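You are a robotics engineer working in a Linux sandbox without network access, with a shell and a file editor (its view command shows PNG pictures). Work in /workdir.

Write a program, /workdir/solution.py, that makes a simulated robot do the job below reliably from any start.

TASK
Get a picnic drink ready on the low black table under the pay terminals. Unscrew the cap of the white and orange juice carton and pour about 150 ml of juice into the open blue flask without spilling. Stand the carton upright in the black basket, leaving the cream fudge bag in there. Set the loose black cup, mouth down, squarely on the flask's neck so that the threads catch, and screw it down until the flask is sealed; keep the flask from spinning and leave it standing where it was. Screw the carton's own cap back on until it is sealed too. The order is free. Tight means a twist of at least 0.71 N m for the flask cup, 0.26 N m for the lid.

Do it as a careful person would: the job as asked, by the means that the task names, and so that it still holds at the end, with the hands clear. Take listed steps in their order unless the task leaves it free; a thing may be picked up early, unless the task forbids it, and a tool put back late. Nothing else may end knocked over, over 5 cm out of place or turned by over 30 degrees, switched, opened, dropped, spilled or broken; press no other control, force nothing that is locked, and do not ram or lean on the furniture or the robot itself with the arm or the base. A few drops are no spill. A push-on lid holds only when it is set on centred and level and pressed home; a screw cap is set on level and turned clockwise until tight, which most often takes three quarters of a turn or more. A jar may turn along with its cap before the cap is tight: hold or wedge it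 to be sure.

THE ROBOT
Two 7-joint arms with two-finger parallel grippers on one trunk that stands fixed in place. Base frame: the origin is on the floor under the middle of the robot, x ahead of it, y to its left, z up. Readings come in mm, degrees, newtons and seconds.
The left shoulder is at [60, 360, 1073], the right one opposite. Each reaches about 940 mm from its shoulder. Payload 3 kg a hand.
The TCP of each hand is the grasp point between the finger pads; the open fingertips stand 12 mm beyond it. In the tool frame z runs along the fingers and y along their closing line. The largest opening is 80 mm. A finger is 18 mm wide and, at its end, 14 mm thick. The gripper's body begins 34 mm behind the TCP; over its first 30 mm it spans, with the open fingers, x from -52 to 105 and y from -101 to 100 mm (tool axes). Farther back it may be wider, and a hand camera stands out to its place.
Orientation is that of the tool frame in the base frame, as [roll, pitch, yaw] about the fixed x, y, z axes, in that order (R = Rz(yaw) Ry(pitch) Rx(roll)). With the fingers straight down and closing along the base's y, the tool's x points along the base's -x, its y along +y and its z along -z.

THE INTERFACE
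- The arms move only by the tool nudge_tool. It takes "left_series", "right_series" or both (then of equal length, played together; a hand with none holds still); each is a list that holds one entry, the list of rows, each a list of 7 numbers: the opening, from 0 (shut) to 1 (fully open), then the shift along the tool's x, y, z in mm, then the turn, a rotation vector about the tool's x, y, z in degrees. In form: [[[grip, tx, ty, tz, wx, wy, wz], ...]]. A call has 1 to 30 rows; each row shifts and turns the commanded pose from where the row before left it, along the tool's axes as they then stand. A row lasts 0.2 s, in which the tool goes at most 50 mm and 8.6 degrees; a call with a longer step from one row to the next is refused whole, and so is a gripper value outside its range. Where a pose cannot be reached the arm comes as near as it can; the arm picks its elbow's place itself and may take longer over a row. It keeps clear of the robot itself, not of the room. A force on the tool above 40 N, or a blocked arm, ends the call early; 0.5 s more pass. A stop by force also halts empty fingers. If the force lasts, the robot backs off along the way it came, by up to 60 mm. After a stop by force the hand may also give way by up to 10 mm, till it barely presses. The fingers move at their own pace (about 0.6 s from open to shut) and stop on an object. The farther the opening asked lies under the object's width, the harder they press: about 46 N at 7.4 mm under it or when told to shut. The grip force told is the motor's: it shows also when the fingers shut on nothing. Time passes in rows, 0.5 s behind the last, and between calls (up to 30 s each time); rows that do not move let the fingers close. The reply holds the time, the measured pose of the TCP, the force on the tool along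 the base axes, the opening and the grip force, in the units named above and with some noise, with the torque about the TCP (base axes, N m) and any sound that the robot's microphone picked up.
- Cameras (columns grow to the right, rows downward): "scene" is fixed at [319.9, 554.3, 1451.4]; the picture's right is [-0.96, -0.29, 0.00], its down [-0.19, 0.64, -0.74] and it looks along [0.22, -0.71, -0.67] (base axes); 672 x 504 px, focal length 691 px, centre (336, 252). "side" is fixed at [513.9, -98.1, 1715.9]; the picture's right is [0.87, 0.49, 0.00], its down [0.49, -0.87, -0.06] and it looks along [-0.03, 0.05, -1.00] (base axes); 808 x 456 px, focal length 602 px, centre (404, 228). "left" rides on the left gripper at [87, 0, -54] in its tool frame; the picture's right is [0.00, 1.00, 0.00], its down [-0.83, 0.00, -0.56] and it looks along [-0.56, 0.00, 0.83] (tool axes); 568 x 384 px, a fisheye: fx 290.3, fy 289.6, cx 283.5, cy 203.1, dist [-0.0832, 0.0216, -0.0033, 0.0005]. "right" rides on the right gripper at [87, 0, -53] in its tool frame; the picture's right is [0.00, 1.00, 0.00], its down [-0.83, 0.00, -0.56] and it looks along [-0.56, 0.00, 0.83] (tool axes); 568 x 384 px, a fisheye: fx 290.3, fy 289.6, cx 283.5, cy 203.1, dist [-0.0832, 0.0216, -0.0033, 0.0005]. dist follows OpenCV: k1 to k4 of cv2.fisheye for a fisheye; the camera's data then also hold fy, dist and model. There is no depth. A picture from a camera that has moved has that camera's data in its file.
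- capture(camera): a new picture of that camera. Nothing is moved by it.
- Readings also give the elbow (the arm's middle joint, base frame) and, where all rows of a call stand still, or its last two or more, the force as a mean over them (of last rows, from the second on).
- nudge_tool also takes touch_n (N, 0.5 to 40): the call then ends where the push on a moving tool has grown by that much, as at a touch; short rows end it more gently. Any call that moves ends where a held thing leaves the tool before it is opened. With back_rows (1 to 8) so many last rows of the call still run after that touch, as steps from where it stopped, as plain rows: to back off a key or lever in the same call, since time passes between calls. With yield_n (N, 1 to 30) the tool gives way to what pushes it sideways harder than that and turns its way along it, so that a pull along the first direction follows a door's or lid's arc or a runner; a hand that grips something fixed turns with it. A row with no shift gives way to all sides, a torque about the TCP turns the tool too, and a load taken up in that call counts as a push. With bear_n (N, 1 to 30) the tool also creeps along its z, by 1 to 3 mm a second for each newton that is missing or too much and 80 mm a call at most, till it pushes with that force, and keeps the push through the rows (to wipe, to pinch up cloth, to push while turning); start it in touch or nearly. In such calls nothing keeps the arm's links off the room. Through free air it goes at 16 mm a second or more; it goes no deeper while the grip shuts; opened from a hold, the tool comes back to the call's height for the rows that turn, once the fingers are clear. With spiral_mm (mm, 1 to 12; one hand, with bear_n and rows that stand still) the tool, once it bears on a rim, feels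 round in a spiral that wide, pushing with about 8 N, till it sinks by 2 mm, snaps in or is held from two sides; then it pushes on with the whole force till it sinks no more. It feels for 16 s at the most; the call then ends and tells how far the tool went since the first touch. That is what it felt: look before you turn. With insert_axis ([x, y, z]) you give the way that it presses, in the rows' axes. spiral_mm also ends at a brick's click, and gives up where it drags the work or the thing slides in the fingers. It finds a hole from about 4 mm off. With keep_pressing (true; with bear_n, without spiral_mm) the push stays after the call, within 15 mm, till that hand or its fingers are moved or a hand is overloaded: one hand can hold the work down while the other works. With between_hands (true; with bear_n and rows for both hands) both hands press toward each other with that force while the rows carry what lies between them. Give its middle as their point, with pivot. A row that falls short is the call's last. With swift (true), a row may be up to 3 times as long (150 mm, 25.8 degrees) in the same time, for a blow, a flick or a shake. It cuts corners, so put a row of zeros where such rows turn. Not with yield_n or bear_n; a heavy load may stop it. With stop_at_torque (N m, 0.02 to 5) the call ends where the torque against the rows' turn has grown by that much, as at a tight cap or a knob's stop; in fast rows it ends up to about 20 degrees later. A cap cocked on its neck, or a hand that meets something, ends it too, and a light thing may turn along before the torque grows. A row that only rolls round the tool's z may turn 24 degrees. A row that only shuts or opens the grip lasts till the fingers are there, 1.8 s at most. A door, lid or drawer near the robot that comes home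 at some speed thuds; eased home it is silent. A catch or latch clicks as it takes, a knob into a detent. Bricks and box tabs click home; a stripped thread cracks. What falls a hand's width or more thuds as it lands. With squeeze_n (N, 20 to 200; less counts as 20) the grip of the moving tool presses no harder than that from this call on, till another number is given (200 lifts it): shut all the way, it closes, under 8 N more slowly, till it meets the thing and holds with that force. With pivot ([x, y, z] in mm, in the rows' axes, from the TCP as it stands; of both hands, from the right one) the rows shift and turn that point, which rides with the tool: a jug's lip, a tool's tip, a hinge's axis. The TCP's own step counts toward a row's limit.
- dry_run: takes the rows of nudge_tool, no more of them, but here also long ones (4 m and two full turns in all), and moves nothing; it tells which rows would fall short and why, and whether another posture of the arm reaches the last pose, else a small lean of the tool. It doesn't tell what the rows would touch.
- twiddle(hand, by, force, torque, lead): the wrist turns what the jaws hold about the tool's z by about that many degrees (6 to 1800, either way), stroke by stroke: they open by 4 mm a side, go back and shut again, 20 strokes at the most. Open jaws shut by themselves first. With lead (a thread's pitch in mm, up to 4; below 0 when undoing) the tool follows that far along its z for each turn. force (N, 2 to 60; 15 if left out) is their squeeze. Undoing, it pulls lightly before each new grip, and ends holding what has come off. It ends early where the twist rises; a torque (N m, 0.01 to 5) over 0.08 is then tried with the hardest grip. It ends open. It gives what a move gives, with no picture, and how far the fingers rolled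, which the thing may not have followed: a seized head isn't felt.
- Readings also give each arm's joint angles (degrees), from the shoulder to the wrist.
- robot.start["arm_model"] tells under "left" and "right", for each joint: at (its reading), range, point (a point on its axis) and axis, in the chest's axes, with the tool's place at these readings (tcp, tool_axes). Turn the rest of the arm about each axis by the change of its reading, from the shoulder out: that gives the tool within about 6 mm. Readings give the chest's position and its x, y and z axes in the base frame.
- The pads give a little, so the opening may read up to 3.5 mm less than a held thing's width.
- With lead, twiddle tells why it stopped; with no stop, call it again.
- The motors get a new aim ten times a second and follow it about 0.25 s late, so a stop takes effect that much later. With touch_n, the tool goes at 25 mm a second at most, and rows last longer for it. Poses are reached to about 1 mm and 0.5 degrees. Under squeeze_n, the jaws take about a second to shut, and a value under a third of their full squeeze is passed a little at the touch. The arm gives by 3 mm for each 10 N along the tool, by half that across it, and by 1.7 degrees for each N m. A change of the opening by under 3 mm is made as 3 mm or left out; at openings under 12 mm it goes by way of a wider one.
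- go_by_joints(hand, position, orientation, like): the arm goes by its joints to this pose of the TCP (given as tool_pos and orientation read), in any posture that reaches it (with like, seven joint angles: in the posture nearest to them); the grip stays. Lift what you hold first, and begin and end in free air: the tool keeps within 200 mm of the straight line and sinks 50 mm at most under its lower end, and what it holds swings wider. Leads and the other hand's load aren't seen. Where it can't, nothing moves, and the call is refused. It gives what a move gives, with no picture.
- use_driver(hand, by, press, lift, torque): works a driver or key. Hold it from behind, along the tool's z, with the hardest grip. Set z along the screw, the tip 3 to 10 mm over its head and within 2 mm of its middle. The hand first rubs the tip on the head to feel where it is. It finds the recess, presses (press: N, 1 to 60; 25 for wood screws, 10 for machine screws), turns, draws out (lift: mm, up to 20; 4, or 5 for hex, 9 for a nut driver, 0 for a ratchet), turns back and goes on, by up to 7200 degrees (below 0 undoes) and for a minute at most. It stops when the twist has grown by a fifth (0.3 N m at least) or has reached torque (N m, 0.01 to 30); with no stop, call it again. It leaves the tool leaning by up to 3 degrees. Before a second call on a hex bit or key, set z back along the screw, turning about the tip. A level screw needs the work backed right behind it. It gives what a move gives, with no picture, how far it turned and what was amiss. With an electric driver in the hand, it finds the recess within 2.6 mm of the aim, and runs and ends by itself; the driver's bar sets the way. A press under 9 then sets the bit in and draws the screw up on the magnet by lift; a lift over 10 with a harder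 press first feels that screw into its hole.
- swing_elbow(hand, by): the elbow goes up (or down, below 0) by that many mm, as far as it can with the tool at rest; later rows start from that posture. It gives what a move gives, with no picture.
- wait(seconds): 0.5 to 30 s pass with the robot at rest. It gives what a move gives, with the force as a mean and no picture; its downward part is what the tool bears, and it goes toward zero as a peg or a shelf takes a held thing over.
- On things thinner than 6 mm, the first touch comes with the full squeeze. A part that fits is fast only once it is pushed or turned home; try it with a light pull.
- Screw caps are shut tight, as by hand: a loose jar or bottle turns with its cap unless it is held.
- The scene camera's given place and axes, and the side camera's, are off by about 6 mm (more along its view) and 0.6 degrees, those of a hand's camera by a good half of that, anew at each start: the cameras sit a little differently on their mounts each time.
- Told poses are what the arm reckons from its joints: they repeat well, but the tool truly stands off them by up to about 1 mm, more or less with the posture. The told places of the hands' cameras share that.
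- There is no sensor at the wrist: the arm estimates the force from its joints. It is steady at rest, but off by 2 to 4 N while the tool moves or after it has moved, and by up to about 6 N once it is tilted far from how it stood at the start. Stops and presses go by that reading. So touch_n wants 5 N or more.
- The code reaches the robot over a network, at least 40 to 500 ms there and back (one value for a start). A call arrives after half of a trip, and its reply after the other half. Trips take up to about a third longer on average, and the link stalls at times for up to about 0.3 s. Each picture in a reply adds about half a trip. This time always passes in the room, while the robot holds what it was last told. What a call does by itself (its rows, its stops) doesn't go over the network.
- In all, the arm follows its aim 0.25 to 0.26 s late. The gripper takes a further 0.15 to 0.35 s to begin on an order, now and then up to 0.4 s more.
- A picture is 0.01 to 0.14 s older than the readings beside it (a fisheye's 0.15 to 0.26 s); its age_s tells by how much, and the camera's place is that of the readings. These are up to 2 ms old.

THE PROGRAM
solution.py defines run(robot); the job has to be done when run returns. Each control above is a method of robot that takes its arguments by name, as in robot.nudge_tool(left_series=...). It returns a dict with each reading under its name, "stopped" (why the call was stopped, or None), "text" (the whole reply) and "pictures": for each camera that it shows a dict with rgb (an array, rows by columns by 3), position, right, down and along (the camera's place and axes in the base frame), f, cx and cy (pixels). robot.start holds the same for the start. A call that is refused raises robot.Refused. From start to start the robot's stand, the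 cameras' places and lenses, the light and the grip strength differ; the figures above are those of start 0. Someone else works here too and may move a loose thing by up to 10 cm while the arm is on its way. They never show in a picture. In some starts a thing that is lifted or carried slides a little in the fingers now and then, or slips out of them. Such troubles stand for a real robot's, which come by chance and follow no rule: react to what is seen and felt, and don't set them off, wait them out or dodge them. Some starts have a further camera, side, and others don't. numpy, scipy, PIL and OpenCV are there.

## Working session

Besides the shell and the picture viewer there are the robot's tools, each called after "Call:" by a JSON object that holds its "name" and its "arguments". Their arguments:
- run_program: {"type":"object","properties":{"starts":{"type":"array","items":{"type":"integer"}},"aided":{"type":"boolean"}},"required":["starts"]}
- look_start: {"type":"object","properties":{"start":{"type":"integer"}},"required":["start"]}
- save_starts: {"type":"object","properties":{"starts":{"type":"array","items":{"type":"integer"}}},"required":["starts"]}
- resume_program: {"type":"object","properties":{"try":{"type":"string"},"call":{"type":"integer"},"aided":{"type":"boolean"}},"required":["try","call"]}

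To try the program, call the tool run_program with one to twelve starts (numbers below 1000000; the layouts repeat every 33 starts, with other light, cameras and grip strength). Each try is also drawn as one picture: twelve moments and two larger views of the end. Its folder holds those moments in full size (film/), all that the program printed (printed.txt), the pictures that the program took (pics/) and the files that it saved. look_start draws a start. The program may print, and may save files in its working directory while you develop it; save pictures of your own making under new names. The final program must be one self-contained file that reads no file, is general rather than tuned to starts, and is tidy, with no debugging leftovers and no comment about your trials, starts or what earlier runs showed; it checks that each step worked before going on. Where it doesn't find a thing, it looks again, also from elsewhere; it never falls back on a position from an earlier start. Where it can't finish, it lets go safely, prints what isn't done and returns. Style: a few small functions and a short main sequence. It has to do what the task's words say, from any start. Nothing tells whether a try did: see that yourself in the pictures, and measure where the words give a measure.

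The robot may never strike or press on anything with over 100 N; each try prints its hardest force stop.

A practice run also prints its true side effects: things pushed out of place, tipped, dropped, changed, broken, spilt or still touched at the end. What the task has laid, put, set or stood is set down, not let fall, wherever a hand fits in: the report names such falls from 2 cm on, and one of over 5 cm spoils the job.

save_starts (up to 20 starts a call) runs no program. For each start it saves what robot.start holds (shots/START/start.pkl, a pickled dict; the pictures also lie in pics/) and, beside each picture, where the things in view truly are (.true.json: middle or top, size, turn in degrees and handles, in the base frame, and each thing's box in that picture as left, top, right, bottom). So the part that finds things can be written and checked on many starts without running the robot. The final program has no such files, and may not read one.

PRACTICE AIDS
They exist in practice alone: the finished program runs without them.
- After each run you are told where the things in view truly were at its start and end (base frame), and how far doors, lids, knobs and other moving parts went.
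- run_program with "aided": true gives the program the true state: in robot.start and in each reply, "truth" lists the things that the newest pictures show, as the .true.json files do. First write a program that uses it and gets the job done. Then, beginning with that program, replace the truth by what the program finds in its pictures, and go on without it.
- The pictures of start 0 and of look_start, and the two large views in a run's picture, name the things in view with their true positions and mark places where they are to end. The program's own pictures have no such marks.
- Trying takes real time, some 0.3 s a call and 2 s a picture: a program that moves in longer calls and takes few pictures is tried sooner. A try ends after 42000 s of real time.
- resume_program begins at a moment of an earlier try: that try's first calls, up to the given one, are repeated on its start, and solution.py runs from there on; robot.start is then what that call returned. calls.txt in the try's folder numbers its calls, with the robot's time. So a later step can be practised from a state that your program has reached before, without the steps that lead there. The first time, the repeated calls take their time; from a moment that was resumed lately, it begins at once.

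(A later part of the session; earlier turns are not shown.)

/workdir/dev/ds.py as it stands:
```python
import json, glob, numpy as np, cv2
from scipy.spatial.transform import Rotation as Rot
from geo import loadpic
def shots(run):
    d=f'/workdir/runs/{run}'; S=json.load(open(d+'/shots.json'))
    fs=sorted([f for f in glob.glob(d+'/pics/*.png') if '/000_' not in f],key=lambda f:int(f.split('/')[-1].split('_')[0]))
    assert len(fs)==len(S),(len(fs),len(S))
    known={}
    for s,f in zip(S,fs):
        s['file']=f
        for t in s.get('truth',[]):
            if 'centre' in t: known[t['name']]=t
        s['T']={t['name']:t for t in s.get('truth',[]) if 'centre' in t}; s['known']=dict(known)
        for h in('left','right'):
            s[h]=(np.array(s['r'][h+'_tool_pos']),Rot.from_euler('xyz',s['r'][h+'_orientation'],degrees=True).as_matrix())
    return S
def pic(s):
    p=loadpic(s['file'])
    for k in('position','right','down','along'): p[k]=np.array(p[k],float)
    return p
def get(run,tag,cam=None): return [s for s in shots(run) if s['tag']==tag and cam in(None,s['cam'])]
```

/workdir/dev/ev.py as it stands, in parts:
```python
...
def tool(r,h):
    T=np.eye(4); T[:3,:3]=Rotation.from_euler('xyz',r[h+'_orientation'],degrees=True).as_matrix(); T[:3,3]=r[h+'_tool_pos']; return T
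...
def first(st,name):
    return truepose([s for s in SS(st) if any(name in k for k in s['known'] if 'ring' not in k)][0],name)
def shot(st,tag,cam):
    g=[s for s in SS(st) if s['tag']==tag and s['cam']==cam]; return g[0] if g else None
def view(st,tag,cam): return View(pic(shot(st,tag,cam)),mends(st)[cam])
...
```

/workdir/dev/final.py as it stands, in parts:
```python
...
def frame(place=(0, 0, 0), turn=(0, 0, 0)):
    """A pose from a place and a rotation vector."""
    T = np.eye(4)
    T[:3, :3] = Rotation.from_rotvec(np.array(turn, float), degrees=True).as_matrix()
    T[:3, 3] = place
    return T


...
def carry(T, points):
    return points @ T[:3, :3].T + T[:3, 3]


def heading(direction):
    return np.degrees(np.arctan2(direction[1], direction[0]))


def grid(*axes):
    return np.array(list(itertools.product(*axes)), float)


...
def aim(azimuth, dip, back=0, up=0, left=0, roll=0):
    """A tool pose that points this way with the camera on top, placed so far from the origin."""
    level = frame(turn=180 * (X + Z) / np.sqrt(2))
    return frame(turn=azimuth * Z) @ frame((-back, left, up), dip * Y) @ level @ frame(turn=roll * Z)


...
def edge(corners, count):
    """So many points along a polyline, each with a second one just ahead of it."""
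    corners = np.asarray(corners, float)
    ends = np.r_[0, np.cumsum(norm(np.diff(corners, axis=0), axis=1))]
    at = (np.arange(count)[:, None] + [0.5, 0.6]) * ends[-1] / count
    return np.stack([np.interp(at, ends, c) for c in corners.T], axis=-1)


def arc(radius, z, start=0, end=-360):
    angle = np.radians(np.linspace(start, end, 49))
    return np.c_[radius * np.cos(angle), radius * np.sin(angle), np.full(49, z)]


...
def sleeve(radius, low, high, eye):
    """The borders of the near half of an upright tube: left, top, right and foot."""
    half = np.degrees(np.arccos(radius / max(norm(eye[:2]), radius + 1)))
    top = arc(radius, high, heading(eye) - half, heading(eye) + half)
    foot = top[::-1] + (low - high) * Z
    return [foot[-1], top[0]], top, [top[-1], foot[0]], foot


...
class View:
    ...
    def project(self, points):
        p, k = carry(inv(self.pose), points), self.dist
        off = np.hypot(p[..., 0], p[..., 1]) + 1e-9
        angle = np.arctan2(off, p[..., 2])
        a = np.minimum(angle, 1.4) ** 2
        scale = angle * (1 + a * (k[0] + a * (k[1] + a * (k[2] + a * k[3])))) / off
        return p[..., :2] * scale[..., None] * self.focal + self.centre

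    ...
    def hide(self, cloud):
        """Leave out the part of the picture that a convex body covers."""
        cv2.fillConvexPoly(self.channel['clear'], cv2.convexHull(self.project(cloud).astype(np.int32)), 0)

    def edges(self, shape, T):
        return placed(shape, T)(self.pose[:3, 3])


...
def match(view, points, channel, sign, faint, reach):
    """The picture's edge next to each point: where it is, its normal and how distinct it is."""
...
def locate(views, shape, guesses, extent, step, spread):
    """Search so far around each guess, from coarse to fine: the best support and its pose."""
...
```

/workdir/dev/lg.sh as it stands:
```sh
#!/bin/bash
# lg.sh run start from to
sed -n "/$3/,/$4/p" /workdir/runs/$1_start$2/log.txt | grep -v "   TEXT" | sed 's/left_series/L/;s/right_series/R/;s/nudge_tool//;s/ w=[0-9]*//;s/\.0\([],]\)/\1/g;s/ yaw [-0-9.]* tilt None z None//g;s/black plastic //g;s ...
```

View /workdir/dev/m1.png

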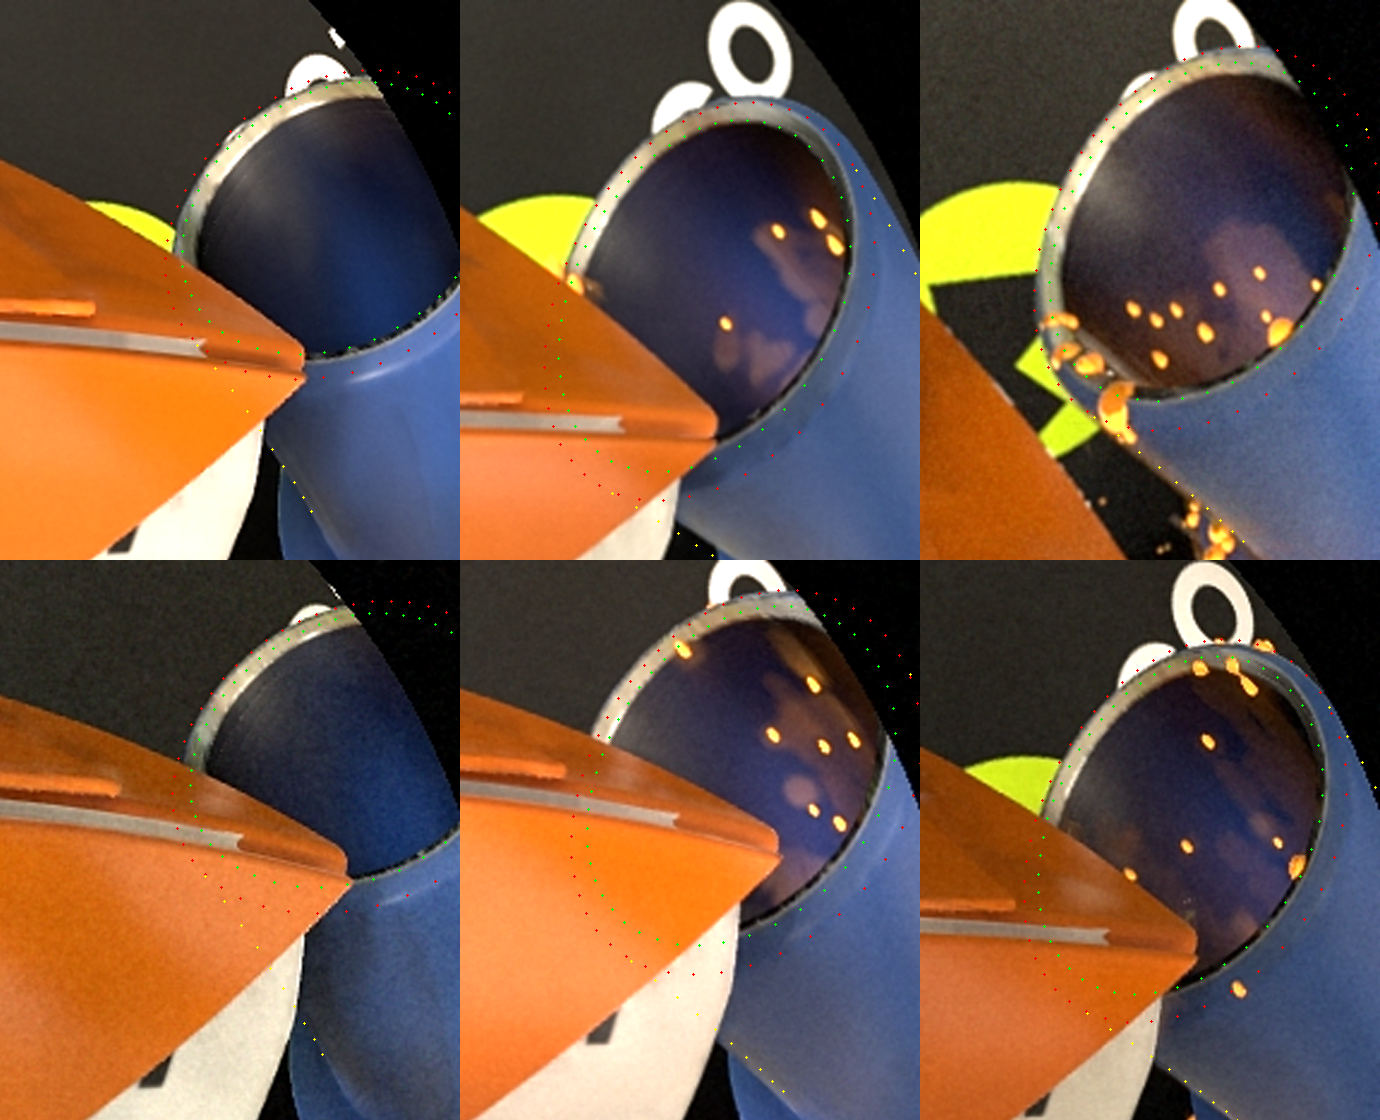

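```bash
cd /workdir/dev && cat > w4.py <<'E'
from ev import *
from scipy.optimize import least_squares
def mk(p):
    def mouth_shape(eye):
        facing=heading(eye)
        left,_,right,_=sleeve(p[6],205,250,eye)
        return [(edge(arc(p[0],p[1],facing+265,facing+95),40),'light',-1,8),
                (edge(arc(p[2],p[3],facing+70,facing-70),30),'light',-1,5),
                (edge(arc(p[4],p[5],facing+250,facing+110),24),'light',1,8),
                (edge(left,16),'blue',1,5),(edge(right,16),'blue',1,5)]
    return mouth_shape
D=[]
for st in range(5,17):
  for tag in('tilt55','poured'):
    s=shot(st,tag,'right')
    if not s: continue
    v=view(st,tag,'right'); T=tool(s['r'],'right')
    g=T@inv(aim(0,0,8,144)); q,C=locate([v],carton_shape,[g@frame(z*Z) for z in(-40,-20,0)],(3,3,9),3,(2,2,5,1,1,1)); v.hide(carry(C,grid((-35,35),np.linspace(-35,35,8),np.linspace(0,222,24))))
    v.channel['clear'][320:]=0
    D.append((st,tag,v,first(st,'flask'),q,C))
p=np.array([22.5,250,24,253,26,253,27.1])
for it in range(5):
    Ts=[locate([d[2]],mk(p),[d[3]],(3,3,0),1,(1,1,.7,.2,.2,1))[1] for d in D]
    M=[[match(d[2],*e,4) for e in d[2].edges(mk(p),T)] for d,T in zip(D,Ts)]
    def res(x):
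        out=[]
        for i,(d,m) in enumerate(zip(D,M)):
            dx=x[7+3*i:10+3*i]
            for e,(t,n,w,c) in zip(d[2].edges(mk(x[:7]),frame(dx)@d[3]),m): out.append(((d[2].project(e[0][:,0])-t)*n).sum(1)*w*.5)
            out.append(dx*[1,1,1.5])
        out.append((x[:7]-p)*.3)
        return np.concatenate(out)
    r=least_squares(res,np.r_[p,np.concatenate([(T-d[3])[:3,3] for T,d in zip(Ts,D)])],loss='soft_l1',max_nfev=8); p=r.x[:7]; print(p)
for st,tag,v,F,q,C in D:
    g=frame((4,-5,0))@F; s,T=locate([v],mk(p),[g],(12,12,0),2,(10,10,1,.3,.3,10))
    fake=max(locate([v],mk(p),[frame(d)@F],(12,12,0),2,(10,10,1,.3,.3,10))[0] for d in ((30,0,0),(-30,0,0),(0,30,0),(0,-30,0)))
    print(st,tag,'carton %.2f'%q,'mouth %.2f'%s,carry(T,253*Z)-carry(F,253*Z),'fake %.2f'%fake)
E
time python3 w4.py
```

```text
[ 22.07 251.98  22.75 252.68  25.44 253.92  26.77]
[ 22.33 251.89  23.2  252.17  25.8  253.58  27.66]
[ 22.34 251.91  23.59 252.48  25.95 253.49  27.86]
[ 22.41 251.86  23.82 252.74  25.94 253.48  27.9 ]
[ 22.43 251.84  24.24 253.25  25.86 253.54  27.98]
5 tilt55 carton 0.75 mouth 0.87 [-0.45  0.33 -0.27] fake 0.19
5 poured carton 0.72 mouth 0.76 [-0.    0.03 -0.47] fake 0.25
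6 tilt55 carton 0.66 mouth 0.76 [ 0.03 -1.9  -0.12] fake 0.28
6 poured carton 0.66 mouth 0.74 [ 0.26 -1.7   0.41] fake 0.21
7 tilt55 carton 0.75 mouth 0.81 [-0.09 -0.38  0.04] fake 0.16
7 poured carton 0.70 mouth 0.67 [-0.66 -0.82  0.06] fake 0.30
8 tilt55 carton 0.73 mouth 0.85 [ 0.25  0.18 -0.08] fake 0.13
8 poured carton 0.70 mouth 0.77 [ 0.05 -0.33  0.01] fake 0.25
9 tilt55 carton 0.76 mouth 0.65 [-0.3   0.35 -0.76] fake 0.13
9 poured carton 0.75 mouth 0.69 [ 0.04 -0.25  0.35] fake 0.13
10 tilt55 carton 0.69 mouth 0.81 [-1.5   0.79 -0.33] fake 0.22
10 poured carton 0.64 mouth 0.74 [-0.94 -0.12 -0.27] fake 0.18
11 tilt55 carton 0.82 mouth 0.85 [ 0.79  0.54 -0.79] fake 0.15
11 poured carton 0.72 mouth 0.85 [ 0.74 -0.17 -0.03] fake 0.38
12 tilt55 carton 0.71 mouth 1.00 [ 0.02 -0.57 -0.  ] fake 0.13
12 poured carton 0.77 mouth 0.72 [ 2.57 -1.58  0.09] fake 0.28
13 tilt55 carton 0.72 mouth 0.97 [0.98 0.61 0.75] fake 0.10
13 poured carton 0.72 mouth 0.82 [1.02 0.17 0.9 ] fake 0.37
14 tilt55 carton 0.65 mouth 0.81 [-0.42  0.45 -0.1 ] fake 0.27
14 poured carton 0.61 mouth 0.77 [-0.38  0.34 -0.42] fake 0.24
15 tilt55 carton 0.66 mouth 0.79 [ 0.23  0.04 -0.4 ] fake 0.22
15 poured carton 0.60 mouth 0.68 [-0.11 -0.35  0.03] fake 0.26
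16 tilt55 carton 0.70 mouth 0.82 [-0.6  -0.34  0.1 ] fake 0.09
16 poured carton 0.66 mouth 0.73 [-0.59 -0.55  0.53] fake 0.24
real	1m7.102s
user	1m10.762s
sys	0m0.267s
```

```bash
cd /workdir/runs && f(){ sed -E 's/flask \[[^;]*; //; s/basket \[[^;]*;? ?//g; s/fudge[^;]*;?//; s/flask cup[^;]*;?//; s/ gf [0-9.]*//'; }; for s in 17 19 22 28; do echo "== $s"; ../dev/lg.sh 012 $s "STEP close_c" "STEP set_cup" 330 | grep -v " 27 support" | f | sed -n '8,40p' | grep -v "capture ->" | cut -c1-215; done
```

```text
== 17
   locate lid_shape 1 support 0.77 foot [699.5, 78.6, 875.2] yaw -10.47 z [-0.2, 0.2, 100] moved 0.77
   locate spout_shape 1 support 0.89 foot [698, 79.3, 559.3] yaw 169.5 z [-0.1, -0.1, 100] moved 5.63
#52 t=130.3 l  {'L': 3} -> [696.9, 78.4, 839.2] tilt 90.3 gw 26.0 F [-1, -0.3, -0.3] Mz 0.16 -0.22 
      T carton [697, 79, 676] yaw 170.0 tilt 0 z [560, 793]; lid [697, 78, 833] yaw -12.0 tilt 1 z [827, 839];  
   locate lid_shape 1 support 0.85 foot [697.1, 78.8, 827.4] yaw -10.87 z [-0.4, 0.6, 100] moved 1.03
   locate spout_shape 1 support 0.81 foot [698.3, 78.8, 558.4] yaw 169.44 z [-0.2, 0, 100] moved 1.08
#54 t=132.4 l  {'L': 2} -> [698.1, 79, 811.1] tilt 89.8 gw 26.0 F [-0.5, 0.2, -0.5] Mz 0.24 -0.2 
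      T carton [697, 79, 676] yaw 170.0 tilt 0 z [560, 793]; lid [698, 78, 805] yaw -12.0 tilt 0 z [799, 811];  
   locate lid_shape 1 support 0.85 foot [698, 79.1, 799.4] yaw -10.87 z [-0.1, -0.1, 100] moved 0.47
#56 t=133.7 l  {'L': 2} -> [698.5, 78.2, 805.9] tilt 90.3 gw 26.0 F [-0.5, 0.6, 0.1] Mz 0.04 -0.23 
      T carton [697, 79, 676] yaw 170.0 tilt 0 z [560, 793]; lid [698, 77, 800] yaw -12.0 tilt 1 z [794, 805];  
   locate lid_shape 1 support 0.78 foot [698.7, 77.5, 793.5] yaw -10.86 z [-0.4, 0.9, 100] moved 1.0
#58 t=136.2 l  {'L': 8, 'bear_n': 6} -> [698.6, 78.4, 804.2] tilt 90.3 gw 26.0 F [0.2, -0.1, 5.4] Mz 0.11 -0.21 
#59 t=153.2 l  {'L': 5, 'bear_n': 8, 'spiral_mm': 3} -> [696, 80.1, 799.9] tilt 90.0 gw 26.0 F [2.5, -0.5, 8.5] Mz 0.11 0.01 
#60 t=181.2 l twiddle {'hand': 'left', 'by': 540, 'force': 20, 'torque': 0.42, 'lead': 3} -> [697.4, 79.7, 797.1] tilt 89.9 gw 41.0 F [-0.8, 0.7, -0.1] Mz 0.15 -0.07 STOP the twist at the wrist rose to the torque as
#61 t=182.0 l  {'L': 1} -> [697.4, 79.8, 797.1] tilt 89.9 gw 41.0 F [-0.7, 0.7, -0.1] Mz 0.15 -0.08 
#62 t=183.9 l  {'L': 6} -> [696.5, 79.5, 887.2] tilt 89.9 gw 41.0 F [-0.6, 1.4, -1.5] Mz 0.07 0.04 
      T carton [698, 79, 676] yaw 170.0 tilt 0 z [560, 793]; lid [698, 79, 791] yaw 83.0 tilt 0 z [785, 796];  
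   locate carton_shape 1 support 0.8 foot [698.8, 78.3, 559.5] yaw 169.46 z [-0.1, 0.1, 100] moved 5.05
   locate lid_shape 1 support 0.95 foot [697.9, 78.8, 785] yaw 169.49 z [0, -0.1, 100] moved 0.87
#64 t=185.5 r  {'R': 1} -> [691.5, 80.1, 708.6] tilt 0.3 gw 80.0 F [0.6, 0.5, 1] Mz 0.07 -0.03 
#65 t=187.1 r  {'R': 5} -> [632.8, 91.1, 723.9] tilt 0.3 gw 80.0 F [0.6, -0.2, 0] Mz 0.07 -0.02 
#66 t=190.1 l go_by_joints {'hand': 'left', 'position': [595, 373, 930], 'orientation': [-155, 0, 165], 'like': [33, 15, -42, 126, 43, 56, -53]} -> [594.6, 372.4, 930.1] tilt 90.0 gw 41.0 F [0.3, 0.3, 0.2] Mz 0.16 -
== STEP set_cup
== 19
   locate lid_shape 1 support 0.7 foot [698.6, 127.4, 872.4] yaw -9.88 z [-0.5, -0.5, 100] moved 2.25
   locate spout_shape 1 support 0.86 foot [698.3, 126, 559.2] yaw -9.99 z [-0.1, -0.1, 100] moved 2.21
#52 t=142.7 l  {'L': 3} -> [698.2, 125.3, 838.8] tilt 90.0 gw 26.2 F [-0.3, -0.5, 0.9] Mz -0.07 -0.43 
      T carton [698, 126, 676] yaw 170.0 tilt 0 z [560, 793]; lid [698, 125, 834] yaw -11.0 tilt 1 z [828, 840];  
   locate lid_shape 1 support 0.83 foot [698.1, 125.6, 828.7] yaw -9.77 z [-0.8, 0.7, 100] moved 1.21
   locate spout_shape 1 support 0.82 foot [698.9, 125.6, 559.1] yaw -10.12 z [-0.1, 0.1, 100] moved 0.95
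#54 t=145.1 l  {'L': 2} -> [698.5, 126.2, 810.6] tilt 90.1 gw 26.2 F [-0.3, -0.1, 0.1] Mz -0.16 -0.55 
      T carton [698, 126, 676] yaw 170.0 tilt 0 z [560, 793]; lid [698, 125, 805] yaw -11.0 tilt 1 z [800, 811];  
   locate lid_shape 1 support 0.87 foot [698.3, 125.8, 800] yaw -9.78 z [0.1, 1, 100] moved 0.88
#56 t=147.0 l  {'L': 2} -> [699, 125.8, 805.5] tilt 90.0 gw 26.2 F [0.2, 0.5, 0.8] Mz -0.08 -0.5 
      T carton [698, 126, 676] yaw 170.0 tilt 0 z [560, 793]; lid [699, 125, 801] yaw -11.0 tilt 1 z [795, 806];  
   locate lid_shape 1 support 0.87 foot [698.8, 125.3, 795.1] yaw -9.79 z [-0.6, 0.4, 100] moved 0.3
#58 t=150.0 l  {'L': 8, 'bear_n': 6} -> [699.6, 125.4, 803.1] tilt 90.0 gw 26.2 F [-1.5, 0.8, 4.9] Mz 0.1 -0.52 
#59 t=167.3 l  {'L': 5, 'bear_n': 8, 'spiral_mm': 3} -> [698.7, 128.1, 798.6] tilt 89.7 gw 25.8 F [0.6, -2.9, 9.3] Mz -0.04 -0.21 
#60 t=195.6 l twiddle {'hand': 'left', 'by': 540, 'force': 20, 'torque': 0.42, 'lead': 3} -> [699.6, 127.2, 796.2] tilt 90.1 gw 41.1 F [0.7, -0.6, 0.8] Mz -0.1 -0.24 STOP the twist at the wrist rose to the torque as
#61 t=196.7 l  {'L': 1} -> [699.6, 127.2, 796.1] tilt 90.1 gw 41.1 F [0.8, -0.6, 0.8] Mz -0.08 -0.22 
#62 t=198.8 l  {'L': 6} -> [699.1, 126.1, 886.5] tilt 90.1 gw 41.1 F [0.1, -0.1, 0.4] Mz -0.06 -0.12 
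      T carton [699, 126, 676] yaw 170.0 tilt 0 z [560, 793]; lid [699, 126, 791] yaw 82.0 tilt 0 z [785, 796];  
   locate carton_shape 1 support 0.81 foot [700.1, 126.2, 559.7] yaw -9.95 z [-0.5, -0.1, 100] moved 0.45
   locate lid_shape 1 support 0.97 foot [698.2, 126.4, 784.9] yaw -10.02 z [0, -0.1, 100] moved 0.86
#64 t=200.8 r  {'R': 1} -> [693.1, 127.5, 703.6] tilt 0.1 gw 79.9 F [4, 0.4, 3.9] Mz -0.09 -0.16 
#65 t=202.7 r  {'R': 5} -> [633.9, 137.7, 718] tilt 0.1 gw 79.9 F [5.8, 2.5, 2.6] Mz -0.08 -0.28 
#66 t=205.8 l go_by_joints {'hand': 'left', 'position': [594, 419, 930], 'orientation': [-155, 0, 166], 'like': [33, 15, -42, 126, 43, 56, -53]} -> [593.3, 418.9, 929.8] tilt 90.1 gw 41.1 F [-0.3, 0, -0.2] Mz -0.09 
== STEP set_cup
== 22
   locate lid_shape 1 support 0.78 foot [695.8, 121, 869.6] yaw -10.35 z [0.1, 0.6, 100] moved 1.12
   locate spout_shape 1 support 0.9 foot [692, 123.2, 558] yaw -10.99 z [0.1, -0, 100] moved 4.74
#52 t=123.0 l  {'L': 3} -> [692.2, 124.3, 838.8] tilt 89.9 gw 26.2 F [0.4, -0.2, 0.5] Mz 0.08 0.75 
      T carton [693, 124, 676] yaw 169.0 tilt 0 z [560, 793]; lid [692, 124, 833] yaw -10.0 tilt 0 z [827, 839];  
   locate lid_shape 1 support 0.95 foot [692, 124.4, 827.4] yaw -10.86 z [-0.4, -0.4, 100] moved 0.73
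   locate spout_shape 1 support 0.87 foot [692.4, 122.5, 558] yaw -10.81 z [0, 0, 100] moved 0.53
#54 t=125.0 l  {'L': 2} -> [692.4, 122.4, 809.8] tilt 90.0 gw 26.2 F [-2.3, -0.7, 0.6] Mz 0.09 0.75 
      T carton [693, 124, 676] yaw 169.0 tilt 0 z [560, 793]; lid [692, 123, 804] yaw -10.0 tilt 0 z [799, 810];  
   locate lid_shape 1 support 0.93 foot [692.2, 122.5, 798.6] yaw -10.86 z [0.4, 0.1, 100] moved 0.28
#56 t=126.1 l  {'L': 2} -> [692.8, 122.3, 805.1] tilt 90.0 gw 26.2 F [0.3, -1.2, 2] Mz 0.06 0.75 
      T carton [693, 124, 676] yaw 169.0 tilt 0 z [560, 793]; lid [693, 123, 800] yaw -9.0 tilt 0 z [794, 805];  
   locate lid_shape 1 support 0.92 foot [692.5, 122.9, 793.9] yaw -10.36 z [0.5, -0.2, 100] moved 0.47
#58 t=128.4 l  {'L': 8, 'bear_n': 6} -> [693.3, 122.5, 799.4] tilt 90.0 gw 26.2 F [-1.6, 2.4, 5.7] Mz 0.01 0.87 
#59 t=145.2 l  {'L': 5, 'bear_n': 8, 'spiral_mm': 3} -> [695.4, 122.8, 799.4] tilt 89.9 gw 26.2 F [-5.3, -1.9, 9.1] Mz 0.07 0.83 
#60 t=172.5 l twiddle {'hand': 'left', 'by': 540, 'force': 20, 'torque': 0.42, 'lead': 3} -> [693.7, 124, 796.8] tilt 89.8 gw 41.0 F [-1.1, -1.1, 1.7] Mz -0.01 0.91 STOP the twist at the wrist rose to the torque ask
#61 t=173.3 l  {'L': 1} -> [693.7, 124, 796.8] tilt 89.8 gw 41.0 F [-1.1, -1.1, 1.7] Mz -0.01 0.91 
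#62 t=175.1 l  {'L': 6} -> [693.2, 123.4, 887.4] tilt 89.8 gw 41.0 F [-1.8, -2, 0.3] Mz -0.02 0.93 
      T carton [693, 124, 676] yaw 169.0 tilt 0 z [560, 793]; lid [693, 124, 791] yaw 82.0 tilt 0 z [785, 796];  
   locate carton_shape 1 support 0.8 foot [694.9, 122.3, 559.6] yaw -10.86 z [-0.4, -0.1, 100] moved 0.92
   locate lid_shape 1 support 1.0 foot [693.2, 122.2, 784.7] yaw -10.73 z [0.3, 0.2, 100] moved 0.79
#64 t=176.5 r  {'R': 1} -> [688.1, 123.6, 703.6] tilt 0.2 gw 79.9 F [-3.4, -6.8, 0.1] Mz -0.01 0.92 
#65 t=178.1 r  {'R': 5} -> [628.9, 134.6, 719] tilt 0.2 gw 79.9 F [-3, -6.7, 0.1] Mz -0.1 0.92 
#66 t=180.9 l go_by_joints {'hand': 'left', 'position': [593, 420, 930], 'orientation': [-155, 0, 165], 'like': [33, 15, -42, 126, 43, 56, -53]} -> [593.1, 419.7, 929.1] tilt 89.8 gw 41.0 F [0, -1, 1.3] Mz -0.18 0.9
== STEP set_cup
== 28
   locate lid_shape 1 support 0.8 foot [697.4, 74, 869.5] yaw -10.8 z [0.1, -0.5, 100] moved 0.74
   locate spout_shape 1 support 0.72 foot [696.1, 73.9, 557] yaw -9.88 z [-0.1, -0.2, 100] moved 1.92
#52 t=128.7 l  {'L': 3} -> [695.5, 73.6, 836.8] tilt 90.3 gw 26.0 F [-1, -0.7, -0.2] Mz 0.03 0.46 
      T carton [696, 75, 676] yaw 169.0 tilt 0 z [560, 793]; lid [696, 74, 832] yaw -10.0 tilt 1 z [826, 838];  
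   locate lid_shape 1 support 0.9 foot [695.5, 72.6, 826.1] yaw -9.39 z [0.4, 0.3, 100] moved 0.56
   locate spout_shape 1 support 0.67 foot [696.6, 74.3, 559.2] yaw -11.85 z [-0.1, -0, 100] moved 2.4
#54 t=130.9 l  {'L': 2} -> [696.8, 74.9, 810.9] tilt 90.0 gw 26.0 F [-1.5, 0.9, -0.5] Mz 0.08 0.5 
      T carton [696, 75, 676] yaw 169.0 tilt 0 z [560, 793]; lid [697, 75, 806] yaw -12.0 tilt 1 z [800, 811];  
   locate lid_shape 1 support 0.85 foot [696.7, 74.3, 800] yaw -11.71 z [0.3, -0.5, 100] moved 0.42
#56 t=132.1 l  {'L': 2} -> [696.6, 75, 806.3] tilt 90.0 gw 26.0 F [-1.3, 0.7, -0.1] Mz 0.04 0.39 
      T carton [696, 75, 676] yaw 169.0 tilt 0 z [560, 793]; lid [697, 75, 801] yaw -12.0 tilt 1 z [795, 807];  
   locate lid_shape 1 support 0.83 foot [696.6, 74, 795.4] yaw -11.7 z [0.3, -0.5, 100] moved 0.45
#58 t=134.5 l  {'L': 8, 'bear_n': 6} -> [696.8, 75, 798.9] tilt 90.1 gw 26.0 F [-3.8, 0.7, 5.7] Mz -0.08 0.44 
#59 t=162.7 l twiddle {'hand': 'left', 'by': 540, 'force': 20, 'torque': 0.42, 'lead': 3} -> [696.6, 74.8, 796.3] tilt 89.5 gw 41.2 F [-0.6, 0.4, -0.3] Mz 0.13 0.42 STOP the twist at the wrist rose to the torque ask
#60 t=163.5 l  {'L': 1} -> [696.6, 74.8, 796.3] tilt 89.5 gw 41.2 F [-0.6, 0.3, -0.3] Mz 0.14 0.42 
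#61 t=165.3 l  {'L': 6} -> [695.8, 74.3, 886.1] tilt 89.5 gw 41.2 F [-1.2, 0.7, 0.5] Mz 0.05 0.35 
      T carton [696, 75, 676] yaw 169.0 tilt 0 z [560, 793]; lid [696, 75, 791] yaw 82.0 tilt 0 z [785, 796];  
   locate carton_shape 1 support 0.67 foot [699.2, 73.7, 559] yaw -9.75 z [-0.7, 0.3, 100] moved 1.72
   locate lid_shape 1 support 0.83 foot [697.6, 74.6, 784.3] yaw -10.72 z [-0.2, -0.2, 100] moved 0.41
#63 t=166.6 r  {'R': 1} -> [689.6, 75.8, 702.5] tilt 0.2 gw 80.0 F [0.8, -5.4, 6.5] Mz 0.05 0.35 
#64 t=168.2 r  {'R': 5} -> [630.7, 87, 717.4] tilt 0.2 gw 80.0 F [3.1, -8.3, 6.9] Mz 0.02 0.5 
#65 t=171.2 l go_by_joints {'hand': 'left', 'position': [593, 368, 929], 'orientation': [-155, -0, 165], 'like': [33, 15, -42, 126, 43, 56, -53]} -> [592.8, 367.9, 929.4] tilt 90.2 gw 41.2 F [-0.5, 0.2, 0.2] Mz -0.0
== STEP set_cup
```

```bash
cd /workdir/runs && f(){ sed -E 's/T carton[^;]*; //;s/basket \[[^;]*;? ?//g; s/fudge[^;]*;?//; s/lid \[[^;]*;?//; s/ tilt [0-9.]* gw/ gw/; s/ F \[[^]]*\]//'; }; for s in 17; do echo "== $s"; ../dev/lg.sh 012 $s "STEP seal" "zzz" 330 | grep -v " 9 support" | f | grep -v "capture ->" | cut -c1-170; done; for s in 19 22; do echo "== $s"; ../dev/lg.sh 012 $s "STEP seal" "zzz" 330 | grep -v " 9 support" | f | grep -v "capture ->" | cut -c1-170 | grep -E "locate|^      " ; ../dev/lg.sh 012 $s "STEP seal" "zzz" 330 | f | tail -22 | cut -c1-120; done
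```

```text
== 17
== STEP seal_flask
#87 t=222.0 r  {'R': 6} -> [518.3, -135.7, 740.4] gw 80.0 gf 0.0 Mz 0.22 -0.08 
      flask [618, -146, 682] yaw -180.0 tilt 0 z [556, 809]; flask cup [618, -146, 791] yaw 177.0 tilt 0 z [758, 825];   
   locate cupped_shape 1 support 0.88 foot [618.3, -145.4, 556.4] yaw 1.91 z [-0.1, -0, 100] moved 1.0
#89 t=224.1 r  {'R': 4} -> [543.5, -139.2, 655.5] gw 80.0 gf 0.1 Mz 0.27 -0.21 
      flask [618, -146, 682] yaw -180.0 tilt 0 z [556, 809]; flask cup [618, -146, 791] yaw 177.0 tilt 0 z [758, 825];  
   locate cupped_shape 1 support 0.73 foot [618.5, -145.2, 556.2] yaw 1.57 z [-0.1, -0, 100] moved 0.41
#91 t=226.8 r  {'R': 8} -> [611.1, -144.8, 655.5] gw 80.0 gf 0.0 Mz 0.27 -0.15 
#92 t=228.5 r  {'R': 1, 'squeeze_n': 200} -> [611, -144.8, 655.5] gw 73.0 gf 60.7 Mz 0.28 -0.18 
#93 t=230.2 l  {'L': 1} -> [594.9, 372.5, 929.8] gw 80.0 gf 0.1 Mz 0.27 -0.2 
#94 t=233.1 l go_by_joints {'hand': 'left', 'position': [618, 25, 890], 'orientation': [180, -70, -90], 'like': [0, 26, -5, 135, 85, 94, 18]} -> [617.9, 24.5, 890.1] gw 8
#95 t=234.1 l  {'L': 2} -> [618.1, 24.7, 890.3] gw 80.0 gf 0.0 Mz 0.03 -0.18 
      flask [618, -146, 682] yaw -180.0 tilt 0 z [556, 809];  flask cup [618, -146, 791] yaw 177.0 tilt 0 z [758, 825];  
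   locate cupped_shape 1 support 0.88 foot [617.9, -144.5, 556.1] yaw 1.22 z [-0.1, -0.1, 100] moved 0.89
#97 t=236.4 l  {'L': 5} -> [601.8, -83.5, 828.2] gw 80.0 gf 0.1 Mz -0.08 -0.17 
      flask [618, -146, 682] yaw -180.0 tilt 0 z [556, 809]; flask cup [618, -146, 791] yaw 177.0 tilt 0 z [758, 825];   
   locate cupped_shape 1 support 0.77 foot [617.7, -144.2, 556] yaw 0.54 z [0.1, -0.1, 100] moved 0.44
#99 t=238.6 l  {'L': 5} -> [616.3, -137.4, 808.8] gw 80.0 gf 0.1 Mz 0.01 -0.22 
#100 t=240.4 l  {'L': 1, 'squeeze_n': 200} -> [616.3, -137.2, 808.9] gw 71.8 gf 60.7 Mz -0.07 -0.19 
#101 t=243.4 l  {'L': 12, 'stop_at_torque': 0.55} -> [620.9, -138.1, 808.4] gw 71.8 gf 60.8 Mz 0.0 -0.34 
#102 t=244.5 l  {'L': 1} -> [621, -137.8, 807.3] gw 80.0 gf 0.1 Mz -0.04 -0.21 
#103 t=246.8 l  {'L': 8} -> [615.6, -138.3, 807.6] gw 80.0 gf 0.0 Mz 0.0 -0.22 
#104 t=248.6 l  {'L': 1, 'squeeze_n': 200} -> [616.3, -137.8, 808] gw 71.3 gf 60.6 Mz 0.04 -0.21 
#105 t=251.6 l  {'L': 12, 'stop_at_torque': 0.55} -> [620.5, -138.2, 807.7] gw 71.3 gf 61.0 Mz 0.14 -0.23 
#106 t=252.7 l  {'L': 1} -> [620.2, -138.3, 806.2] gw 80.0 gf 0.0 Mz 0.06 -0.21 
#107 t=254.9 l  {'L': 8} -> [616.9, -138, 807.7] gw 80.0 gf 0.1 Mz -0.06 -0.21 
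#108 t=256.6 l  {'L': 1, 'squeeze_n': 200} -> [617.1, -137.8, 807.6] gw 72.6 gf 61.0 Mz -0.11 -0.22 
#109 t=259.6 l  {'L': 12, 'stop_at_torque': 0.55} -> [621, -137.6, 807.2] gw 72.6 gf 60.6 Mz -0.08 -0.26 
#110 t=260.9 l  {'L': 1} -> [620.9, -138, 806.1] gw 80.0 gf 0.0 Mz -0.22 -0.21 
#111 t=263.1 l  {'L': 8} -> [616.4, -137.8, 806.6] gw 80.0 gf 0.0 Mz -0.17 -0.14 
#112 t=264.7 l  {'L': 1, 'squeeze_n': 200} -> [616.9, -137.6, 806.9] gw 72.2 gf 61.1 Mz -0.12 -0.17 
#113 t=267.9 l  {'L': 12, 'stop_at_torque': 0.55} -> [621.2, -138, 806.3] gw 72.2 gf 60.6 Mz -0.06 -0.24 
#114 t=269.1 l  {'L': 1} -> [621.2, -138.3, 805.4] gw 80.0 gf 0.0 Mz -0.09 -0.23 
#115 t=271.4 l  {'L': 8} -> [615.8, -138, 806.2] gw 80.0 gf 0.1 Mz -0.14 -0.24 
#116 t=273.1 l  {'L': 1, 'squeeze_n': 200} -> [616.3, -137.5, 806.3] gw 71.0 gf 61.1 Mz -0.05 -0.22 
#117 t=276.2 l  {'L': 12, 'stop_at_torque': 0.55} -> [620.7, -137.7, 806] gw 71.0 gf 60.9 Mz 0.25 -0.24 
#118 t=277.5 l  {'L': 1} -> [620.8, -137.7, 804.8] gw 80.0 gf 0.0 Mz -0.05 -0.2 
#119 t=279.7 l  {'L': 8} -> [616.4, -137.8, 805.7] gw 80.0 gf 0.1 Mz -0.16 -0.14 
#120 t=281.4 l  {'L': 1, 'squeeze_n': 200} -> [616.7, -137.8, 805.8] gw 72.4 gf 61.2 Mz -0.13 -0.1 
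#121 t=284.5 l  {'L': 12, 'stop_at_torque': 0.55} -> [621, -137.8, 805.7] gw 72.4 gf 61.5 Mz -0.09 -0.23 
#122 t=286.2 l  {'L': 1} -> [620.8, -137.8, 805.6] gw 80.0 gf 0.0 Mz -0.14 -0.24 
#123 t=288.5 l  {'L': 8} -> [616.4, -137.9, 804.2] gw 80.0 gf 0.2 Mz -0.05 -0.21 
#124 t=290.3 l  {'L': 1, 'squeeze_n': 200} -> [616.7, -137.8, 804.3] gw 72.2 gf 61.1 Mz -0.01 -0.21 
#125 t=293.3 l  {'L': 12, 'stop_at_torque': 0.55} -> [621.5, -138.6, 804] gw 72.2 gf 61.4 Mz -0.02 -0.18 
#126 t=295.0 l  {'L': 1} -> [621.3, -138.4, 803.9] gw 80.0 gf 0.0 Mz -0.1 -0.2 
#127 t=297.3 l  {'L': 8} -> [616.1, -138.2, 803.5] gw 80.0 gf 0.1 Mz 0.04 -0.15 
#128 t=299.4 l  {'L': 1, 'squeeze_n': 200} -> [616.5, -138, 803.6] gw 71.0 gf 60.7 Mz -0.06 -0.17 
#129 t=302.5 l  {'L': 12, 'stop_at_torque': 0.55} -> [621.1, -138.4, 803.3] gw 71.0 gf 61.0 Mz 0.45 -0.82 
#130 t=303.5 l  {'L': 1} -> [621.1, -138.3, 801.8] gw 80.0 gf 0.1 Mz -0.16 -0.16 
#131 t=305.8 l  {'L': 8} -> [616, -138.1, 804] gw 80.0 gf 0.1 Mz -0.01 -0.22 
#132 t=307.6 l  {'L': 1, 'squeeze_n': 200} -> [616.5, -138.1, 804.6] gw 72.5 gf 61.0 Mz -0.08 -0.13 
#133 t=308.8 l  {'L': 12, 'stop_at_torque': 0.55} -> [617.8, -137.3, 804.4] gw 72.5 gf 61.1 Mz -0.33 0.38 STOP stopped in row 3 (left hand): the torque grew by the amount
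#134 t=309.7 l  {'L': 1} -> [617.9, -137.2, 804.4] gw 72.5 gf 60.9 Mz 0.21 -0.19 
#135 t=310.5 l  {'L': 1} -> [618, -137.2, 804.5] gw 72.4 gf 61.0 Mz 0.78 -0.86 
#136 t=311.4 l  {'L': 1} -> [618.8, -137.5, 804.5] gw 72.4 gf 61.0 Mz 0.99 -1.03 
#137 t=312.3 l  {'L': 1} -> [618.8, -137.5, 804.5] gw 72.4 gf 60.6 Mz 1.09 -1.11 
#138 t=313.1 l  {'L': 1} -> [618.8, -137.6, 804.4] gw 72.4 gf 60.9 Mz 0.94 -1.27 
#139 t=314.0 l  {'L': 1} -> [619.5, -137.5, 804.3] gw 72.4 gf 60.9 Mz 1.26 -1.43 
#140 t=314.9 l  {'L': 1} -> [619.8, -137.7, 804.3] gw 72.4 gf 61.1 Mz 1.09 -1.41 
#141 t=315.8 l  {'L': 1} -> [620.4, -137.7, 804.4] gw 72.4 gf 60.8 Mz 1.25 -1.48 
#142 t=316.8 l  {'L': 1} -> [620.1, -137.7, 804.4] gw 72.4 gf 61.1 Mz 1.7 -1.99 
   TURNED 367.89
#143 t=317.9 l  {'L': 1} -> [620.1, -137.3, 804.2] gw 80.0 gf 0.2 Mz -0.11 -0.22 
#144 t=319.7 l  {'L': 6} -> [637.1, -54.3, 835] gw 80.0 gf 0.0 Mz -0.15 -0.24 
#145 t=320.8 r  {'R': 1} -> [611.2, -144.8, 655.6] gw 80.0 gf 0.1 Mz -0.13 -0.17 
#146 t=323.6 r  {'R': 11} -> [507.2, -132.4, 755.7] gw 80.0 gf 0.1 Mz -0.13 -0.16 
== 19
      flask [619, -95, 682] yaw 179.0 tilt 0 z [556, 809]; flask cup [619, -95, 791] yaw 180.0 tilt 0 z [758, 825];   
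   locate cupped_shape 1 support 0.89 foot [619.4, -94.8, 556.9] yaw 3.33 z [-0.3, -0.1, 100] moved 1.29
      flask [619, -95, 682] yaw 179.0 tilt 0 z [556, 809]; flask cup [619, -95, 791] yaw 180.0 tilt 0 z [758, 825];  
   locate cupped_shape 1 support 0.76 foot [618.4, -94.7, 556.5] yaw 1.46 z [-0.1, -0.1, 100] moved 0.67
      flask [619, -95, 682] yaw 179.0 tilt 0 z [556, 809];  flask cup [619, -95, 791] yaw 180.0 tilt 0 z [758, 825];  
   locate cupped_shape 1 support 0.84 foot [620.2, -95.3, 556.6] yaw -0.54 z [-0.2, -0.1, 100] moved 2.0
      flask [619, -95, 682] yaw 179.0 tilt 0 z [556, 809]; flask cup [619, -95, 791] yaw 180.0 tilt 0 z [758, 825];   
   locate cupped_shape 1 support 0.82 foot [620.3, -94.7, 556.7] yaw 2.14 z [-0.2, -0.3, 100] moved 1.07
#125 t=324.1 l  {'L': 12, 'stop_at_torque': 0.55} -> [622.5, -89.7, 805.6] gw 71.7 gf 60.1 Mz -0.15 -0.4 
#126 t=326.2 l  {'L': 1} -> [622.1, -89.6, 805.4] gw 79.9 gf 0.0 Mz -0.23 -0.48 
#127 t=328.7 l  {'L': 8} -> [618, -88.7, 804.5] gw 79.9 gf 0.0 Mz -0.2 -0.41 
#128 t=330.7 l  {'L': 1, 'squeeze_n': 200} -> [617.9, -88.8, 804.4] gw 71.7 gf 59.8 Mz -0.16 -0.51 
#129 t=334.0 l  {'L': 12, 'stop_at_torque': 0.55} -> [623.2, -89.4, 804.2] gw 71.7 gf 59.9 Mz 0.4 -0.96 
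#130 t=335.8 l  {'L': 1} -> [622.7, -89.7, 804.2] gw 79.9 gf 0.0 Mz -0.25 -0.35 
#131 t=338.3 l  {'L': 8} -> [617.9, -87.6, 804] gw 79.9 gf 0.0 Mz -0.25 -0.5 
#132 t=340.3 l  {'L': 1, 'squeeze_n': 200} -> [618.1, -87.9, 804.4] gw 72.8 gf 60.3 Mz -0.25 -0.53 
#133 t=341.5 l  {'L': 12, 'stop_at_torque': 0.55} -> [618.7, -87.9, 804.5] gw 72.8 gf 59.9 Mz -0.6 0.3 STOP stopped in r
#134 t=342.6 l  {'L': 1} -> [618.6, -88.1, 804.4] gw 72.8 gf 59.3 Mz 0.01 -0.37 
#135 t=343.7 l  {'L': 1} -> [618.8, -87.7, 804.4] gw 72.8 gf 59.7 Mz 0.53 -1.0 
#136 t=344.8 l  {'L': 1} -> [618.8, -88, 804.3] gw 72.8 gf 59.6 Mz 0.56 -1.24 
#137 t=345.8 l  {'L': 1} -> [619.4, -87.7, 804.4] gw 72.8 gf 60.5 Mz 0.69 -1.22 
#138 t=346.9 l  {'L': 1} -> [620.2, -87.7, 804.3] gw 72.8 gf 60.4 Mz 0.74 -1.43 
#139 t=347.9 l  {'L': 1} -> [620.3, -87.8, 804.3] gw 72.8 gf 59.7 Mz 0.98 -1.52 
#140 t=349.0 l  {'L': 1} -> [620.1, -88.1, 804.2] gw 72.8 gf 59.5 Mz 1.09 -1.75 
#141 t=350.1 l  {'L': 1} -> [621, -87.7, 804.3] gw 72.8 gf 60.5 Mz 1.33 -1.89 
   TURNED 364.61
#142 t=351.4 l  {'L': 1} -> [621.3, -87.5, 804.4] gw 79.9 gf 0.1 Mz -0.07 -0.25 
#143 t=353.4 l  {'L': 6} -> [631.8, -3.4, 835.4] gw 79.9 gf 0.1 Mz -0.35 -0.27 
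#144 t=354.7 r  {'R': 1} -> [611.5, -93.9, 655.6] gw 79.9 gf 0.2 Mz -0.36 -0.31 
#145 t=357.8 r  {'R': 11} -> [506.5, -83.1, 755.8] gw 79.9 gf 0.1 Mz -0.34 -0.39 
== 22
      flask [619, -96, 682] yaw -180.0 tilt 0 z [556, 809]; flask cup [619, -96, 791] yaw 180.0 tilt 0 z [758, 825];   
   locate cupped_shape 1 support 0.91 foot [619.2, -96.9, 556.6] yaw 1.12 z [-0.2, 0.1, 100] moved 1.1
      flask [619, -96, 682] yaw -180.0 tilt 0 z [556, 809]; flask cup [619, -96, 791] yaw 180.0 tilt 0 z [758, 825];  
   locate cupped_shape 1 support 0.81 foot [618.7, -96.6, 556.3] yaw 1.59 z [-0.1, 0.1, 100] moved 0.31
      flask [619, -96, 682] yaw 180.0 tilt 0 z [556, 809];  flask cup [619, -96, 791] yaw 180.0 tilt 0 z [758, 825];  
   locate cupped_shape 1 support 0.89 foot [620.9, -97.9, 556.5] yaw 0.4 z [-0.3, -0.1, 100] moved 2.82
      flask [619, -96, 682] yaw 180.0 tilt 0 z [556, 809]; flask cup [619, -96, 791] yaw 180.0 tilt 0 z [758, 825];   
   locate cupped_shape 1 support 0.84 foot [620.6, -96.3, 556.6] yaw -2.18 z [-0.4, -0.2, 100] moved 1.97
#128 t=286.5 l  {'L': 1, 'squeeze_n': 200} -> [618, -89.9, 805.9] gw 72.1 gf 46.7 Mz -0.58 0.92 
#129 t=289.8 l  {'L': 12, 'stop_at_torque': 0.55} -> [622.6, -90.2, 805.6] gw 72.1 gf 46.8 Mz -0.79 0.97 STOP stopped in
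#130 t=291.0 l  {'L': 1} -> [622.4, -90, 805.5] gw 79.9 gf 0.0 Mz -0.72 0.7 
#131 t=293.0 l  {'L': 7} -> [617.9, -90.4, 804.2] gw 79.9 gf 0.1 Mz -0.61 0.75 
#132 t=294.6 l  {'L': 1, 'squeeze_n': 200} -> [618.3, -90.4, 804.4] gw 72.6 gf 47.0 Mz -0.55 0.73 
#133 t=295.6 l  {'L': 12, 'stop_at_torque': 0.55} -> [618.6, -90.4, 804.6] gw 72.6 gf 46.8 Mz -0.9 1.53 STOP stopped in 
#134 t=296.4 l  {'L': 1} -> [618.7, -90.4, 804.6] gw 72.6 gf 46.9 Mz -0.1 0.7 
#135 t=297.2 l  {'L': 1} -> [619.1, -90.6, 804.5] gw 72.6 gf 47.3 Mz 0.23 0.3 
#136 t=297.9 l  {'L': 1} -> [619.1, -90.4, 804.5] gw 72.6 gf 47.1 Mz 0.02 0.13 
#137 t=298.7 l  {'L': 1} -> [619.5, -90.9, 804.2] gw 72.6 gf 46.7 Mz 0.46 0.07 
#138 t=299.5 l  {'L': 1} -> [619.7, -90.8, 804.2] gw 72.6 gf 46.4 Mz 0.63 -0.03 
#139 t=300.3 l  {'L': 1} -> [620.7, -90.6, 804.4] gw 72.6 gf 47.5 Mz 0.52 -0.1 
#140 t=301.1 l  {'L': 1} -> [620.8, -90.5, 804.4] gw 72.6 gf 46.8 Mz 0.71 -0.19 
#141 t=301.8 l  {'L': 1} -> [620.5, -90.7, 804.4] gw 72.6 gf 46.6 Mz 0.72 -0.34 
#142 t=302.6 l  {'L': 1} -> [621.1, -90.5, 804.4] gw 72.6 gf 46.8 Mz 0.7 -0.33 
#143 t=303.4 l  {'L': 1} -> [621.5, -90.8, 804.4] gw 72.6 gf 47.0 Mz 0.81 -0.39 
#144 t=304.1 l  {'L': 1} -> [621.7, -91.1, 804.4] gw 72.6 gf 47.3 Mz 1.16 -0.86 
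   TURNED 369.2
#145 t=305.3 l  {'L': 1} -> [621.2, -90.6, 804] gw 79.9 gf 0.0 Mz -0.45 0.99 
#146 t=307.1 l  {'L': 6} -> [642.4, -8.5, 834.9] gw 79.9 gf 0.0 Mz -0.48 0.95 
#147 t=308.3 r  {'R': 1} -> [612, -96.9, 655.5] gw 79.9 gf 0.0 Mz -0.47 0.96 
#148 t=311.1 r  {'R': 11} -> [508.3, -84.7, 756.1] gw 79.9 gf 0.0 Mz -0.42 0.85 
```

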